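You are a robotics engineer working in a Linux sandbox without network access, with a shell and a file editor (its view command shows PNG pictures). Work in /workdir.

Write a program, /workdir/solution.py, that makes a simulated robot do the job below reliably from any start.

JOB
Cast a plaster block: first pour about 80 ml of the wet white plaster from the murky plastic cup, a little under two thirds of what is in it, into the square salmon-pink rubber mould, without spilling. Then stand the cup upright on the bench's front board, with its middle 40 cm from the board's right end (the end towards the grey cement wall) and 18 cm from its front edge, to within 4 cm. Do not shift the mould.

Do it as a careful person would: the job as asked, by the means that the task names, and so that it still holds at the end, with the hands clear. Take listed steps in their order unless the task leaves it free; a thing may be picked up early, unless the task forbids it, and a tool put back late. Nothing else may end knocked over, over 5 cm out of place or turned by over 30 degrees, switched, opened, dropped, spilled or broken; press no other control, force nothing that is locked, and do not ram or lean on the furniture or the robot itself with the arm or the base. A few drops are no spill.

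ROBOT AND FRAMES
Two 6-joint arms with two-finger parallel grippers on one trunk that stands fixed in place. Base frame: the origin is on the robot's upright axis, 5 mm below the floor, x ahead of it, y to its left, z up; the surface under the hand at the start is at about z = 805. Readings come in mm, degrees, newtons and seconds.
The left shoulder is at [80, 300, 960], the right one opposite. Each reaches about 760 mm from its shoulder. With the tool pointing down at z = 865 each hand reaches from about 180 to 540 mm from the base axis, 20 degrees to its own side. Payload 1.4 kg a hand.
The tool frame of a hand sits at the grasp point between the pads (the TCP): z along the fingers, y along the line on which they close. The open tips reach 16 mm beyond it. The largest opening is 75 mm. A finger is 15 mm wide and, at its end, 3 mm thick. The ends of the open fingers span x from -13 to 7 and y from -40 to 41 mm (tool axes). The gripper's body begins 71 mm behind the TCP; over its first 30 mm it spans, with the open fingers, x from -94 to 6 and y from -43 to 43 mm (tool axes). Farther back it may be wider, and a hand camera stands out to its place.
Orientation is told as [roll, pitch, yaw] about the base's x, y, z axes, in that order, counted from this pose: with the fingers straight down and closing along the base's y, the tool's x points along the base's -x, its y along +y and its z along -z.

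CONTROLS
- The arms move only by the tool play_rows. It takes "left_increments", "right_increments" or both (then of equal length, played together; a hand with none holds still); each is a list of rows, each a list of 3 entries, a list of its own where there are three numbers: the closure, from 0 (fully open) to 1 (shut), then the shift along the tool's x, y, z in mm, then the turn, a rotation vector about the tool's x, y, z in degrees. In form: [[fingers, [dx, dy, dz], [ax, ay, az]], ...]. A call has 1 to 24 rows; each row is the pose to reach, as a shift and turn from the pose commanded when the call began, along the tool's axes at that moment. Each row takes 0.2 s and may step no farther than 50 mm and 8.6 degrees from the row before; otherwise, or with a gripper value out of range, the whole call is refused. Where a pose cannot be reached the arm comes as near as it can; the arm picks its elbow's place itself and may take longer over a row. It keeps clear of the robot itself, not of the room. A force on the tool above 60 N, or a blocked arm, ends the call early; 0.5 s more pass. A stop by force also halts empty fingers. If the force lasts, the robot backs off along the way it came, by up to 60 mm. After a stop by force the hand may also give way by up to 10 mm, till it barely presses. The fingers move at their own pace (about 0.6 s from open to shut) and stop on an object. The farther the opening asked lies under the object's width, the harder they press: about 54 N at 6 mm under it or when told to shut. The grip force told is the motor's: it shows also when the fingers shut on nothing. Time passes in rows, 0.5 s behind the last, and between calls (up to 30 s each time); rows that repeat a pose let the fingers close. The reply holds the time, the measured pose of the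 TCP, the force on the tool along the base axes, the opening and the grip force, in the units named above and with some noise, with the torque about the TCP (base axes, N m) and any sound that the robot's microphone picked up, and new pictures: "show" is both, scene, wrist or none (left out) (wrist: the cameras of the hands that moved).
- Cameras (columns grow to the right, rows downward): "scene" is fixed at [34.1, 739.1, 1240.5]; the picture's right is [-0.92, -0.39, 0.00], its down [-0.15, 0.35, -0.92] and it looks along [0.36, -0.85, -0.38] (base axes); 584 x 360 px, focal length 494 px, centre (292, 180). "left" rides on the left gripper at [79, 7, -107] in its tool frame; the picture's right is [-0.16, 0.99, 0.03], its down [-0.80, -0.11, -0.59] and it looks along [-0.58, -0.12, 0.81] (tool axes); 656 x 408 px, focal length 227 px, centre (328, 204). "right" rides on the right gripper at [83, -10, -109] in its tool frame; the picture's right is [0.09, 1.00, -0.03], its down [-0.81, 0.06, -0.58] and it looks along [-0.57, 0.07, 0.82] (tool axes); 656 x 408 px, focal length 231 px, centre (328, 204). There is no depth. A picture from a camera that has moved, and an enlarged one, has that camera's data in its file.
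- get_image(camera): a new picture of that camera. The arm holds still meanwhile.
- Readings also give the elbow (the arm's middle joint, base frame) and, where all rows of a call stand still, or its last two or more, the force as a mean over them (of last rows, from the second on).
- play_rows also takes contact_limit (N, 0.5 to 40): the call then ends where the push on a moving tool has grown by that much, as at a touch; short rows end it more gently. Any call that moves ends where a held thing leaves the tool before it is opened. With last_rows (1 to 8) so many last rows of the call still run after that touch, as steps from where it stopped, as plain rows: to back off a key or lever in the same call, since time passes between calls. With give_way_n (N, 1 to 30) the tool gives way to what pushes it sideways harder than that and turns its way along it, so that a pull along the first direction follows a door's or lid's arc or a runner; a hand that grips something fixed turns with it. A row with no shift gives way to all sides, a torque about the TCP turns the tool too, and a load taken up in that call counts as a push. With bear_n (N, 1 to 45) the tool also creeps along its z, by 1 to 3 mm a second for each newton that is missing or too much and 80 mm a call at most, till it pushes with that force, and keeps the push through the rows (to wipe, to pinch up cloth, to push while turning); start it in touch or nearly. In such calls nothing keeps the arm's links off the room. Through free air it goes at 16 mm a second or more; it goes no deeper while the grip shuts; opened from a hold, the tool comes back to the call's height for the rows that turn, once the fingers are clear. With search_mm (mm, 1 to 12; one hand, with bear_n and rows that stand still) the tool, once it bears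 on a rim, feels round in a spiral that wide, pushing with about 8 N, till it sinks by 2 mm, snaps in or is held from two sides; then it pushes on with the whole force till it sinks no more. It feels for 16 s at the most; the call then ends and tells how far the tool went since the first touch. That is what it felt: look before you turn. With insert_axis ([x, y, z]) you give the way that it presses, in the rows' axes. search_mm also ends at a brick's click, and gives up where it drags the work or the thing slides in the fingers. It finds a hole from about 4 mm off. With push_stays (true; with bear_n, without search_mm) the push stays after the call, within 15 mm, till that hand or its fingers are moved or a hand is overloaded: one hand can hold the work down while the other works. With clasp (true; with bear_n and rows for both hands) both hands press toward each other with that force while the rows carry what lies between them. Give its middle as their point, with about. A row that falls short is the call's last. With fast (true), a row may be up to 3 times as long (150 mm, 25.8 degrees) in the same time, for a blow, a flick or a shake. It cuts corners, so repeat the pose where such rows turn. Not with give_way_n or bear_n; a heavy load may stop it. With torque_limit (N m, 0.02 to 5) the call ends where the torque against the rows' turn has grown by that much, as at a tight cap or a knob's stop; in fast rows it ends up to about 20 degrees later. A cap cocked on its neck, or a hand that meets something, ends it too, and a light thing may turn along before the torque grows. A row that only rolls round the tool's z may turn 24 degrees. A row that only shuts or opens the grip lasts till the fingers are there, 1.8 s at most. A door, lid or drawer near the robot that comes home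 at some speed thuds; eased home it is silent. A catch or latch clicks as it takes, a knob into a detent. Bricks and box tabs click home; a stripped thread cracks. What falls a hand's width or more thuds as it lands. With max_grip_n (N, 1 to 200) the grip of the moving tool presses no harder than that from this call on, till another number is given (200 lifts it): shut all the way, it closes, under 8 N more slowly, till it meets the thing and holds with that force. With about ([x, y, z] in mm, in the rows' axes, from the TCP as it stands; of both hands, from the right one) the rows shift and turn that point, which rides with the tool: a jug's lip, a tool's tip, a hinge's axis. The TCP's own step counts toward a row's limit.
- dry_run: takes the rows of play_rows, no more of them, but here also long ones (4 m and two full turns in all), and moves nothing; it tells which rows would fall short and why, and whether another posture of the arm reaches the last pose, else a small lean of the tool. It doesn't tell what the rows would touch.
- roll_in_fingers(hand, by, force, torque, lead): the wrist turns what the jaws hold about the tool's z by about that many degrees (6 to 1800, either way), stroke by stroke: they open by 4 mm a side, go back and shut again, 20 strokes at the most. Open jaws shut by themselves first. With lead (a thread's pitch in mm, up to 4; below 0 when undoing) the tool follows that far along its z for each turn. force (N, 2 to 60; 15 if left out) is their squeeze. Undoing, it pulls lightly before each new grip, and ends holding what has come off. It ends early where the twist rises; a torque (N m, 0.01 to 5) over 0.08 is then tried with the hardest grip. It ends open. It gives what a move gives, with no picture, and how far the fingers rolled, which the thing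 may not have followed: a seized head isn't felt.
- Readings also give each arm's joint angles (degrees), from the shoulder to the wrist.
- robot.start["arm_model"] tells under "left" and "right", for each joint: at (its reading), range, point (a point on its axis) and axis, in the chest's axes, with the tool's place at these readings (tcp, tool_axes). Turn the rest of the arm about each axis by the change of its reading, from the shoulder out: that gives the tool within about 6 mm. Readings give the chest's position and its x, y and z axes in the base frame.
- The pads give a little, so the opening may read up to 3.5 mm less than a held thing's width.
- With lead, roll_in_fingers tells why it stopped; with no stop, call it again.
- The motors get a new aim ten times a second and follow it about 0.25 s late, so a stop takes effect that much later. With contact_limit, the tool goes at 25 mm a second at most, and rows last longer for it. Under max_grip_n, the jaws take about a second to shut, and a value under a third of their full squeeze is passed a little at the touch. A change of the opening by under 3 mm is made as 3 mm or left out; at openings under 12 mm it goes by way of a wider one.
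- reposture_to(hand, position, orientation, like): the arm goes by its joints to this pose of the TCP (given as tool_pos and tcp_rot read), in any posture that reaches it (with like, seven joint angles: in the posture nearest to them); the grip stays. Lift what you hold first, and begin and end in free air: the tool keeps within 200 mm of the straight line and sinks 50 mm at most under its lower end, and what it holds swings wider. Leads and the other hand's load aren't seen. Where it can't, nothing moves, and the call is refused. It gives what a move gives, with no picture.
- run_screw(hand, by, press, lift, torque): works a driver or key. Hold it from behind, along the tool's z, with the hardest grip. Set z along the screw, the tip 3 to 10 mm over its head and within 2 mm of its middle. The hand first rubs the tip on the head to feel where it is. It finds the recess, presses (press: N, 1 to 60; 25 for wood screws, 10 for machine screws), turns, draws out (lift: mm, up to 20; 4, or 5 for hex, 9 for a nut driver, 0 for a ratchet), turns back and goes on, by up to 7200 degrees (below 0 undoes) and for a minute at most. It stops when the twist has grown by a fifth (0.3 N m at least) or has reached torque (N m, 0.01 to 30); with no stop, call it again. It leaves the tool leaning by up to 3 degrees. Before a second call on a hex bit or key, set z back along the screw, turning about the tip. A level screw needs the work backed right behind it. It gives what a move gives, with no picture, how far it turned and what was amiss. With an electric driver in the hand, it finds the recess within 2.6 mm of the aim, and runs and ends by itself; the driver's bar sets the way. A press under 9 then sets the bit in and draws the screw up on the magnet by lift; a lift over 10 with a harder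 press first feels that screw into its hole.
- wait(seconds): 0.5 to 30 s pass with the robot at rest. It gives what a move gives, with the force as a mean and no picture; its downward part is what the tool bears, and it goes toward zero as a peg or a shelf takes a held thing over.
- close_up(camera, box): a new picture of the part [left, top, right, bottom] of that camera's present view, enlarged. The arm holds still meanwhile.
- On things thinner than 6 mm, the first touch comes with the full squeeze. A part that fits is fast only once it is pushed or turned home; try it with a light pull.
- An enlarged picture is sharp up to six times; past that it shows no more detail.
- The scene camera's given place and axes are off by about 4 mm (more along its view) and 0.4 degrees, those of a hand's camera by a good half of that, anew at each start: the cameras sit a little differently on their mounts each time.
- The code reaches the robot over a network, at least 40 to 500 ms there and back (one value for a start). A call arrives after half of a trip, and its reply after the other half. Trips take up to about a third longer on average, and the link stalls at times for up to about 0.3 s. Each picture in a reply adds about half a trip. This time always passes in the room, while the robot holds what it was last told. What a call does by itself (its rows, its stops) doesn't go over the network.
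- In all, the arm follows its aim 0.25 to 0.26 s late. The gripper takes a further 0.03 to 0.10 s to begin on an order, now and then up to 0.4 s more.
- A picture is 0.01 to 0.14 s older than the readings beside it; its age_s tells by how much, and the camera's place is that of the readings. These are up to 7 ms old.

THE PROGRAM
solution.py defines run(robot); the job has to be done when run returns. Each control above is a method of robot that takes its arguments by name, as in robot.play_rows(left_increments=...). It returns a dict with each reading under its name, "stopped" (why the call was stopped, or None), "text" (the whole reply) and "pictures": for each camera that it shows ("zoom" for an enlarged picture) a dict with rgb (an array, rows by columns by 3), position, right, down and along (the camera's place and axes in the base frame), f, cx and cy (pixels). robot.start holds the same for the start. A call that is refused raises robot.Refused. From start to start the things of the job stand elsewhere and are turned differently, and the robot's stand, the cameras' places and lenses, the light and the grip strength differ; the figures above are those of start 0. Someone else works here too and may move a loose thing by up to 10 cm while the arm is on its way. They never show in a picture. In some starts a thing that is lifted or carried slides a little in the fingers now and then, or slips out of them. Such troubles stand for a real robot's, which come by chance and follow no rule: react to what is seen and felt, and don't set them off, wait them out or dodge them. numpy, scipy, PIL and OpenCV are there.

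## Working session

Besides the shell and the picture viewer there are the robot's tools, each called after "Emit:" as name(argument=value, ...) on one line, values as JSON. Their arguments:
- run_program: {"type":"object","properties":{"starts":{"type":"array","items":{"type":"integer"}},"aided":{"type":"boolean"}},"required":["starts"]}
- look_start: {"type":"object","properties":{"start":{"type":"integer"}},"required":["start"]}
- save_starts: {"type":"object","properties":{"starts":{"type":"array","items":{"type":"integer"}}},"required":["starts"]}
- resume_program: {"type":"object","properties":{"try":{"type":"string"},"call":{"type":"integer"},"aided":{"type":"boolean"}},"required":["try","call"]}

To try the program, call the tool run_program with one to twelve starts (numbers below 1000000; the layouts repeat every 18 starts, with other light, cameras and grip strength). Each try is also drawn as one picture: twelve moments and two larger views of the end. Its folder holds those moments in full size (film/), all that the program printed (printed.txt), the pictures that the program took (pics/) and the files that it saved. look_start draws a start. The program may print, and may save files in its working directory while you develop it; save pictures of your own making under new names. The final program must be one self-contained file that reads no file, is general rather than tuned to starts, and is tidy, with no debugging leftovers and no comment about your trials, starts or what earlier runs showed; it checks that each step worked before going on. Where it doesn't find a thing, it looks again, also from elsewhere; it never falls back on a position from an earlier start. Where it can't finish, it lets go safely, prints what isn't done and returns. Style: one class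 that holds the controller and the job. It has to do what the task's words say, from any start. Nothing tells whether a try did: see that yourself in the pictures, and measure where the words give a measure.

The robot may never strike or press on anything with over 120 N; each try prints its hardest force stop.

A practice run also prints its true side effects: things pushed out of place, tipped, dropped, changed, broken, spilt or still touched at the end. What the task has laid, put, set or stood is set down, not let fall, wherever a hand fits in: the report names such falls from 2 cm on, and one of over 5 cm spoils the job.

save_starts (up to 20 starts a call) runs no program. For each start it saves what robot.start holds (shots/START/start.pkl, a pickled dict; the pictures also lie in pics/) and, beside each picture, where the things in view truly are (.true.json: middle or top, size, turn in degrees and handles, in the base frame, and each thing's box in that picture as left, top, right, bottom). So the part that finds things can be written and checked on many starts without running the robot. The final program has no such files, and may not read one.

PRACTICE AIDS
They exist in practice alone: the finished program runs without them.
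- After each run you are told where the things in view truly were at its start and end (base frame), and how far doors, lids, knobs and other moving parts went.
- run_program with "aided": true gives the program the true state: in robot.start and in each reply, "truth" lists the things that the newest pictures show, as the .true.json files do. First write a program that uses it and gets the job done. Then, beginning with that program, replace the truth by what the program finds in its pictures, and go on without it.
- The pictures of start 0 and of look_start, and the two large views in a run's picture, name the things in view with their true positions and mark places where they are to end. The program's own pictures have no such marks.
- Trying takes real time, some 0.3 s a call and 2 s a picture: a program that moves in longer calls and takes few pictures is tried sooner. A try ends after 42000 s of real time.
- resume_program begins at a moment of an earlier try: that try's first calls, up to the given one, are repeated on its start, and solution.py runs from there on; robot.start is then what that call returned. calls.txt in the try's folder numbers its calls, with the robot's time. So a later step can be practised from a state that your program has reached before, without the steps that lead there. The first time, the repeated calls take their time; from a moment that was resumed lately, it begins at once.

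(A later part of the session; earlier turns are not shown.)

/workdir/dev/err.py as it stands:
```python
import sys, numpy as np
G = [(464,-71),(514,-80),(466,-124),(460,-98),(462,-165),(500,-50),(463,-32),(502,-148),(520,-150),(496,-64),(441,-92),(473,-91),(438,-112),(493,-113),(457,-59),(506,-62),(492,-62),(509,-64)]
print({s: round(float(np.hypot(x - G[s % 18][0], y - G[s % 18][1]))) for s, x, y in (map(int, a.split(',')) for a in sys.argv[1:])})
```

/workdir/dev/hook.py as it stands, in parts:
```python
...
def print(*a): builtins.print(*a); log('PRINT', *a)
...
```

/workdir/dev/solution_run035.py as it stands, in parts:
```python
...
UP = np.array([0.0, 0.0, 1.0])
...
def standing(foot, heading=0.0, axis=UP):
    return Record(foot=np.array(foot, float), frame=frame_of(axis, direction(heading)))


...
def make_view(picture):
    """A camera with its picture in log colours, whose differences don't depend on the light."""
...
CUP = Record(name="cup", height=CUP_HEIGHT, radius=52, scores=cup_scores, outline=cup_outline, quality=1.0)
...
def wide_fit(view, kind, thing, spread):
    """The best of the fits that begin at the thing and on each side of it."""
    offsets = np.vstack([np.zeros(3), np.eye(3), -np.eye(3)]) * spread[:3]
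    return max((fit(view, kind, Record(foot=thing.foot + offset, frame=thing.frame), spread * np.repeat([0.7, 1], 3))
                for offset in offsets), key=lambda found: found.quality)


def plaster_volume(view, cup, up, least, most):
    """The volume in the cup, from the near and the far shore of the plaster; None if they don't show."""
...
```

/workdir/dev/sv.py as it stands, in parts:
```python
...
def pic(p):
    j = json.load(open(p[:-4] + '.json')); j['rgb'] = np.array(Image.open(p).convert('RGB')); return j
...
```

View /workdir/runs/035_start3014/film.png

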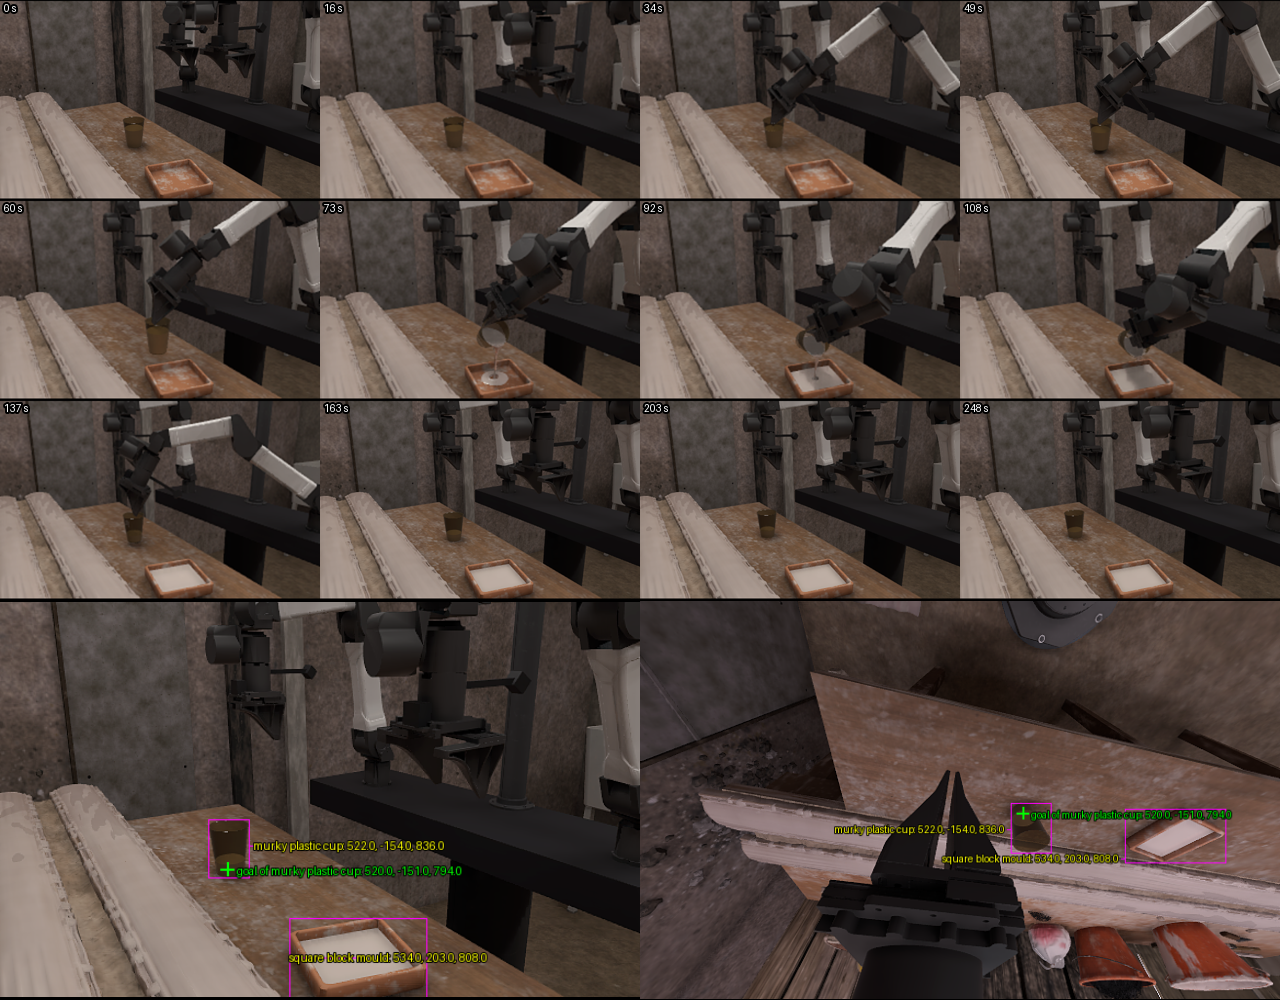

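Emit:
run_program(starts=[18000,36001,54002,72003,90004,108005,271,4569,31337,424242,650001,888886])

```text
start 18000: the program ran to its end; ended at 111 s after 111 calls; force stops 0; side effects: none; picture: runs/036_start18000/film.png
truly, at the start (base frame, mm): murky plastic cup middle [398.0, 25.0, 847.0], turned 69.0 degrees; square block mould middle [434.0, 204.0, 819.0], turned 58.0 degrees; right of the front board top [433.0, -204.0, 805.0], turned -86.0 degrees; front cornice mould middle [587.0, 463.0, 821.0], turned -86.0 degrees; back cornice mould middle [746.0, 474.0, 821.0], turned -86.0 degrees
truly, at the end (base frame, mm): murky plastic cup middle [464.0, -75.0, 847.0], turned 64.0 degrees; square block mould middle [434.0, 204.0, 819.0], turned 58.0 degrees; right of the front board top [433.0, -204.0, 805.0], turned -86.0 degrees; front cornice mould middle [587.0, 463.0, 821.0], turned -86.0 degrees
Poured 81 ml; the cup stands at its place.

start 36001: the program ran to its end; ended at 163 s after 186 calls; force stops 0; side effects: none; picture: runs/036_start36001/film.png
truly, at the start (base frame, mm): murky plastic cup middle [445.0, -17.0, 837.0], turned 49.0 degrees; square block mould middle [424.0, 237.0, 809.0], turned -46.0 degrees; right of the front board top [476.0, -211.0, 795.0], turned -89.0 degrees
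truly, at the end (base frame, mm): murky plastic cup middle [518.0, -81.0, 837.0], turned 57.0 degrees; square block mould middle [424.0, 237.0, 809.0], turned -46.0 degrees; right of the front board top [476.0, -211.0, 795.0], turned -89.0 degrees
Starting afresh: the cup has slid in the fingers.
Poured 82 ml; the cup stands at its place.

start 54002: the program ran to its end; ended at 140 s after 141 calls; force stops 0; side effects: none; picture: runs/036_start54002/film.png
truly, at the start (base frame, mm): murky plastic cup middle [422.0, -48.0, 840.0], turned -61.0 degrees; square block mould middle [492.0, 201.0, 811.0], turned -101.0 degrees; right of the front board top [413.0, -250.0, 797.0], turned -96.0 degrees; front cornice mould middle [681.0, 379.0, 813.0], turned -96.0 degrees
truly, at the end (base frame, mm): murky plastic cup middle [471.0, -131.0, 840.0], turned -49.0 degrees; square block mould middle [492.0, 201.0, 811.0], turned -101.0 degrees; right of the front board top [413.0, -250.0, 797.0], turned -96.0 degrees; front cornice mould middle [681.0, 379.0, 813.0], turned -96.0 degrees
Poured 81 ml; the cup stands at its place.

start 72003: the program ran to its end; ended at 158 s after 159 calls; force stops 0; side effects: none; picture: runs/036_start72003/film.png
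truly, at the start (base frame, mm): murky plastic cup middle [362.0, 24.0, 840.0], turned 12.0 degrees; square block mould middle [493.0, 315.0, 812.0], turned -96.0 degrees; right of the front board top [413.0, -226.0, 798.0], turned -93.0 degrees; front cornice mould middle [648.0, 417.0, 814.0], turned -93.0 degrees; back cornice mould middle [807.0, 409.0, 814.0], turned -93.0 degrees
truly, at the end (base frame, mm): murky plastic cup middle [465.0, -101.0, 840.0], turned -4.0 degrees; square block mould middle [493.0, 315.0, 812.0], turned -96.0 degrees; right of the front board top [413.0, -226.0, 798.0], turned -93.0 degrees; front cornice mould middle [648.0, 417.0, 814.0], turned -93.0 degrees
Poured 77 ml; the cup stands at its place.

start 90004: the program ran to its end; ended at 149 s after 130 calls; force stops 0; side effects: none; picture: runs/036_start90004/film.png
truly, at the start (base frame, mm): murky plastic cup middle [424.0, -27.0, 852.0], turned 77.0 degrees; square block mould middle [478.0, 215.0, 823.0], turned -16.0 degrees; right of the front board top [409.0, -291.0, 809.0], turned -96.0 degrees; front cornice mould middle [678.0, 338.0, 825.0], turned -96.0 degrees; back cornice mould middle [837.0, 321.0, 825.0], turned -96.0 degrees
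truly, at the end (base frame, mm): murky plastic cup middle [469.0, -167.0, 852.0], turned 81.0 degrees; square block mould middle [478.0, 215.0, 823.0], turned -16.0 degrees; right of the front board top [409.0, -291.0, 809.0], turned -96.0 degrees; front cornice mould middle [678.0, 338.0, 825.0], turned -96.0 degrees
Poured 78 ml; the cup stands at its place.

start 108005: the program ran to its end; ended at 143 s after 126 calls; force stops 0; side effects: none; picture: runs/036_start108005/film.png
truly, at the start (base frame, mm): murky plastic cup middle [473.0, 54.0, 844.0], turned 117.0 degrees; square block mould middle [389.0, 205.0, 816.0], turned 3.0 degrees; right of the front board top [467.0, -182.0, 802.0], turned -87.0 degrees; front cornice mould middle [636.0, 480.0, 818.0], turned -87.0 degrees; back cornice mould middle [796.0, 488.0, 818.0], turned -87.0 degrees
truly, at the end (base frame, mm): murky plastic cup middle [504.0, -53.0, 844.0], turned 121.0 degrees; square block mould middle [389.0, 205.0, 816.0], turned 3.0 degrees; right of the front board top [467.0, -182.0, 802.0], turned -87.0 degrees
Poured 81 ml; the cup stands at its place.

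start 271: the program ran to its end; ended at 107 s after 118 calls; force stops 0; side effects: none; picture: runs/036_start271/film.png
truly, at the start (base frame, mm): murky plastic cup middle [445.0, -17.0, 837.0], turned 49.0 degrees; square block mould middle [424.0, 237.0, 809.0], turned -46.0 degrees; right of the front board top [476.0, -211.0, 795.0], turned -89.0 degrees
truly, at the end (base frame, mm): murky plastic cup middle [515.0, -80.0, 837.0], turned 55.0 degrees; square block mould middle [424.0, 237.0, 809.0], turned -46.0 degrees; right of the front board top [476.0, -211.0, 795.0], turned -89.0 degrees; front cornice mould middle [661.0, 447.0, 811.0], turned -89.0 degrees
Poured 81 ml; the cup stands at its place.

start 4569: the program ran to its end; ended at 131 s after 159 calls; force stops 0; side effects: none; picture: runs/036_start4569/film.png
truly, at the start (base frame, mm): murky plastic cup middle [454.0, 6.0, 837.0], turned -54.0 degrees; square block mould middle [427.0, 227.0, 809.0], turned -72.0 degrees; right of the front board top [482.0, -196.0, 795.0], turned -83.0 degrees
truly, at the end (base frame, mm): murky plastic cup middle [498.0, -54.0, 837.0], turned -56.0 degrees; square block mould middle [427.0, 227.0, 809.0], turned -72.0 degrees; right of the front board top [482.0, -196.0, 795.0], turned -83.0 degrees; front cornice mould middle [604.0, 477.0, 811.0], turned -83.0 degrees
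Poured 82 ml; the cup stands at its place.

start 31337: the program ran to its end; ended at 139 s after 111 calls; force stops 0; side effects: none; picture: runs/036_start31337/film.png
truly, at the start (base frame, mm): murky plastic cup middle [418.0, 82.0, 840.0], turned -162.0 degrees; square block mould middle [382.0, 252.0, 811.0], turned -84.0 degrees; right of the front board top [481.0, -197.0, 797.0], turned -85.0 degrees; front cornice mould middle [620.0, 473.0, 813.0], turned -85.0 degrees; back cornice mould middle [779.0, 488.0, 813.0], turned -85.0 degrees
truly, at the end (base frame, mm): murky plastic cup middle [504.0, -69.0, 840.0], turned -169.0 degrees; square block mould middle [382.0, 252.0, 811.0], turned -84.0 degrees; right of the front board top [481.0, -197.0, 797.0], turned -85.0 degrees; front cornice mould middle [620.0, 473.0, 813.0], turned -85.0 degrees
Poured 81 ml; the cup stands at its place.

start 424242: the program ran to its end; ended at 121 s after 120 calls; force stops 0; side effects: none; picture: runs/036_start424242/film.png
truly, at the start (base frame, mm): murky plastic cup middle [398.0, 25.0, 847.0], turned 69.0 degrees; square block mould middle [434.0, 204.0, 819.0], turned 58.0 degrees; right of the front board top [433.0, -204.0, 805.0], turned -86.0 degrees; front cornice mould middle [587.0, 463.0, 821.0], turned -86.0 degrees; back cornice mould middle [746.0, 474.0, 821.0], turned -86.0 degrees
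truly, at the end (base frame, mm): murky plastic cup middle [464.0, -74.0, 847.0], turned 65.0 degrees; square block mould middle [434.0, 204.0, 819.0], turned 58.0 degrees; right of the front board top [433.0, -204.0, 805.0], turned -86.0 degrees; front cornice mould middle [587.0, 463.0, 821.0], turned -86.0 degrees
Poured 78 ml; the cup stands at its place.

start 650001: the program ran to its end; ended at 152 s after 155 calls; force stops 0; side effects: none; picture: runs/036_start650001/film.png
truly, at the start (base frame, mm): murky plastic cup middle [362.0, 24.0, 840.0], turned 12.0 degrees; square block mould middle [493.0, 315.0, 812.0], turned -96.0 degrees; right of the front board top [413.0, -226.0, 798.0], turned -93.0 degrees; front cornice mould middle [648.0, 417.0, 814.0], turned -93.0 degrees; back cornice mould middle [807.0, 409.0, 814.0], turned -93.0 degrees
truly, at the end (base frame, mm): murky plastic cup middle [466.0, -102.0, 840.0], turned 7.0 degrees; square block mould middle [493.0, 315.0, 812.0], turned -96.0 degrees; right of the front board top [413.0, -226.0, 798.0], turned -93.0 degrees; front cornice mould middle [648.0, 417.0, 814.0], turned -93.0 degrees
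Poured 80 ml; the cup stands at its place.

start 888886: the program ran to its end; ended at 124 s after 122 calls; force stops 0; side effects: none; picture: runs/036_start888886/film.png
truly, at the start (base frame, mm): murky plastic cup middle [404.0, 30.0, 850.0], turned 58.0 degrees; square block mould middle [346.0, 181.0, 822.0], turned -125.0 degrees; right of the front board top [403.0, -223.0, 808.0], turned -89.0 degrees; front cornice mould middle [592.0, 435.0, 824.0], turned -89.0 degrees; back cornice mould middle [752.0, 438.0, 824.0], turned -89.0 degrees
truly, at the end (base frame, mm): murky plastic cup middle [448.0, -94.0, 850.0], turned 56.0 degrees; square block mould middle [346.0, 181.0, 822.0], turned -125.0 degrees; right of the front board top [403.0, -223.0, 808.0], turned -89.0 degrees; front cornice mould middle [592.0, 435.0, 824.0], turned -89.0 degrees
Poured 81 ml; the cup stands at its place.
```

```bash
cd /workdir && python3 dev/err.py 18000,464,-75 36001,518,-81 54002,471,-131 72003,465,-101 90004,469,-167 108005,504,-53 271,515,-80 4569,498,-54 31337,504,-69 424242,464,-74 650001,466,-102 888886,448,-94; cd dev && cat > vol.py <<'EOF'
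from sv import *
def standing_volume(p):
    v = make_view(pic(p)); ray = v.axes.T @ np.r_[(np.array(v.free.shape[::-1]) / 2 - v.centre) / v.f, 1]
    best = max((wide_fit(v, CUP, standing(v.eye + ray * (z + 42 - v.eye[2]) / ray[2] - 42 * UP), np.array([12, 12, 12, 3, 3, 0.])) for z in (785, 800, 815)), key=lambda c: c.quality)
    return plaster_volume(v, best, best.frame[2], 15, 175), best.quality
for r in sorted(glob.glob('/workdir/runs/03[56]_*')):
    P = sorted(glob.glob(r + '/pics/*.png'))
    first = [P[k + 1] for k, p in enumerate(P[:-3]) if p.endswith('right.png') and P[k + 1].endswith('zoom.png') and P[k + 2].endswith('left.png')][0]
    (a, qa), (b, qb) = standing_volume(first), standing_volume(P[-1])
    print(r.split('start')[1], 'before %.0f after %.0f poured %.0f' % (a or 0, b or 0, (a or 0) - (b or 0)), 'q %.1f %.1f' % (qa, qb))
EOF
python3 vol.py
```

```text
{18000: 4, 36001: 4, 54002: 9, 72003: 6, 90004: 7, 108005: 5, 271: 1, 4569: 11, 31337: 7, 424242: 3, 650001: 7, 888886: 7}
3012 before 50 after 40 poured 10 q 0.8 1.9
3013 before 123 after 37 poured 86 q 1.5 1.4
3014 before 123 after 40 poured 83 q 1.8 1.8
3015 before 123 after 43 poured 80 q 1.7 1.7
3016 before 123 after 41 poured 82 q 2.0 2.0
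3017 before 123 after 43 poured 80 q 1.7 1.6
3018 before 124 after 42 poured 82 q 1.5 1.5
3019 before 123 after 44 poured 79 q 1.8 1.7
3020 before 74 after 46 poured 28 q 0.4 1.5
3021 before 123 after 42 poured 81 q 1.6 1.6
3022 before 123 after 46 poured 77 q 2.0 2.0
3023 before 124 after 40 poured 84 q 1.4 1.4
108005 before 124 after 43 poured 81 q 1.8 1.8
18000 before 124 after 41 poured 83 q 1.6 1.5
271 before 123 after 46 poured 77 q 2.1 2.0
31337 before 125 after 42 poured 82 q 1.6 1.6
36001 before 122 after 40 poured 82 q 1.9 1.9
424242 before 123 after 44 poured 79 q 1.7 1.7
4569 before 123 after 38 poured 85 q 1.5 1.4
54002 before 123 after 43 poured 80 q 2.0 1.8
650001 before 0 after 42 poured -42 q 0.6 1.7
72003 before 124 after 46 poured 78 q 1.7 1.5
888886 before 0 after 42 poured -42 q 0.4 1.7
90004 before 123 after 46 poured 76 q 2.0 1.8
```

```bash
cd /workdir && md5sum solution.py runs/036_start271/solution.py && grep -n '#' solution.py | cut -c1-130 && sed -n '/def cup_clings/,/# ---- pouring/p;/# ---- the job/,$p' solution.py
```

```text
62f8fc99461b3703a1706e2bc4199348  solution.py
62f8fc99461b3703a1706e2bc4199348  runs/036_start271/solution.py
19:TILTED_SHORTFALL = 2.0  # how much emptier the cup reads while it leans
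30:GAP_SLACK = 1.3  # fingers that close by more than this may have let the cup slide
31:PEEL = 28.0  # the sideways stroke that takes a stuck finger off the cup's wall
32:APPROACH = [(60, 60), (0, 36), (0, 0), (0, 0)]  # stops behind and above the grip
34:PRESS_LAG, MOST_LAG = 14.0, 60.0  # of the hand behind its command
41:LIGHT, OLIVE, RED = 0, 1, 2  # colour channels of a view
44:# ---------------------------------------------------------------- geometry
144:# ---------------------------------------------------------------- pictures
225:# An outline is a list of (straight pieces, a point inside, which colour channels fall on going out).
369:# ---------------------------------------------------------------- the controller and the job
381:        self.aims = {hand: self.pose(hand) for hand in LOOKOUTS}  # the poses last commanded
383:        self.grip = None  # the cup in the tool's frame
384:        self.grip_gap = 0.0  # the fingers' opening when the grip was last known
385:        self.mould = None  # as the survey saw it
386:        self.target = None  # the mould as the left hand sees it
387:        self.site = None  # the free spot on the board where the cup last was, as the left hand sees it
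388:        self.place = None  # where the cup is to end, as the right hand sees it
389:        self.right_to_left = np.zeros(3)  # from where the right hand sees a thing to where the left one does
390:        self.pour_heading = None  # set while the cup is over the mould
394:    # ---- moving
493:    # ---- seeing
606:    # ---- handling the cup
692:    # ---- pouring
758:    # ---- the job
    def cup_clings(self):
        """Whether the cup has gone along with the inner finger as it opened, and rises with it."""
        depth = self.tip_depth()
        if self.grip.foot @ self.grip.frame[1] < CUP_LIP + 3:
            return False
        position, axes = self.pose()
        self.settle((position + 15 * UP, axes), speed=8)
        return self.tip_depth() > depth - 6

    def release(self):
        """Open the fingers. If the inner one sticks in the rim, press the cup on the board and peel it off."""
        self.slacken()
        self.set_fingers(AJAR)
        for press in range(4, 24, 4):
            if not self.cup_clings():
                return
            self.hover(CARRY_HEIGHT)
            self.lower()
            position, axes = self.pose()
            self.move([(position + np.array([0, PEEL, -press]) @ self.site.frame, axes)], speed=4)
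            self.slacken()
        raise TimeoutError("the cup stays stuck on a finger")

    def withdraw(self):
        if self.closure == SHUT:
            self.slacken()
            self.set_fingers(AJAR)
        position, axes = self.pose()
        if position[2] < ROUGH_BOARD_Z + CUP_HEIGHT + 50:
            self.move([(position + 45 * UP - 35 * axes[:, 2], axes)], speed=8)
        self.closure = OPEN
        self.go_to_lookout("left", 0)

    # ---- pouring
    # ---- the job

    def put_in_place(self):
        goal = self.place.foot + self.right_to_left
        if self.pour_heading is not None:
            self.site = self.beside_mould(goal)
            self.leave_mould()
        self.carry(goal)
        self.lower()
        self.release()
        self.withdraw()
        cup = self.measure("right", CUP, self.place, 12, 1)
        if not cup or apart(cup, self.place) > PLACE_SLACK:
            raise RuntimeError("the cup is not to be seen at its place")

    def let_go(self):
        """Stand the cup on the board, if it is still held, and take the hand away. Leaving the mould gets two goes."""
        for step in 2 * [self.watch_grip, self.leave_mould] + [self.lower, self.release, self.withdraw]:
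            try:
                if self.cup_in_fingers() or step == self.withdraw:
                    step()
            except (RuntimeError, self.robot.Refused) as trouble:
                print(f"On letting go: {trouble}.")
        self.tilt, self.pour_heading = 0.0, None

    def attempt(self):
        """Do what is left of the job, and tell whether that worked."""
        try:
            self.place = self.place or self.find_place()
            if self.still_to_pour() > DOSE_SLACK:
                self.sight_mould()
            self.pick_up()
            if self.still_to_pour() > 2 * DOSE_SLACK:
                self.pour()
            self.put_in_place()
            return True
        except (RuntimeError, self.robot.Refused) as trouble:
            print(f"Starting afresh: {trouble}.")
            self.let_go()
            return False

    def work(self):
        try:
            if any(self.attempt() for _ in range(ATTEMPTS)):
                print(f"Poured {DOSE - self.still_to_pour():.0f} ml; the cup stands at its place.")
                return
        except (LookupError, TimeoutError) as trouble:
            print(f"Giving up: {trouble}.")
        print(f"Not done: the cup is not at its place, and {max(self.still_to_pour(), 0):.0f} ml are still to pour.")


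def run(robot):
    PlasterCaster(robot).work()
```

```bash
cd /workdir/dev && sed -e "s/first = \[P\[k + 1\]/first = [P[k + 3]/" -e "s/^for r in sorted(glob.glob('\/workdir\/runs\/03\[56\]_\*')):/for r in [glob.glob(f'\/workdir\/runs\/03[56]_start{s}')[0] for s in (3012, 3020, 650001, 888886)]:/" vol.py > vol2.py && python3 vol2.py; md5sum ../solution.py
```

```text
3012 before 123 after 40 poured 83 q 1.8 1.9
3020 before 124 after 46 poured 77 q 1.5 1.5
650001 before 124 after 42 poured 82 q 1.7 1.7
888886 before 124 after 42 poured 82 q 1.6 1.7
62f8fc99461b3703a1706e2bc4199348  ../solution.py
```

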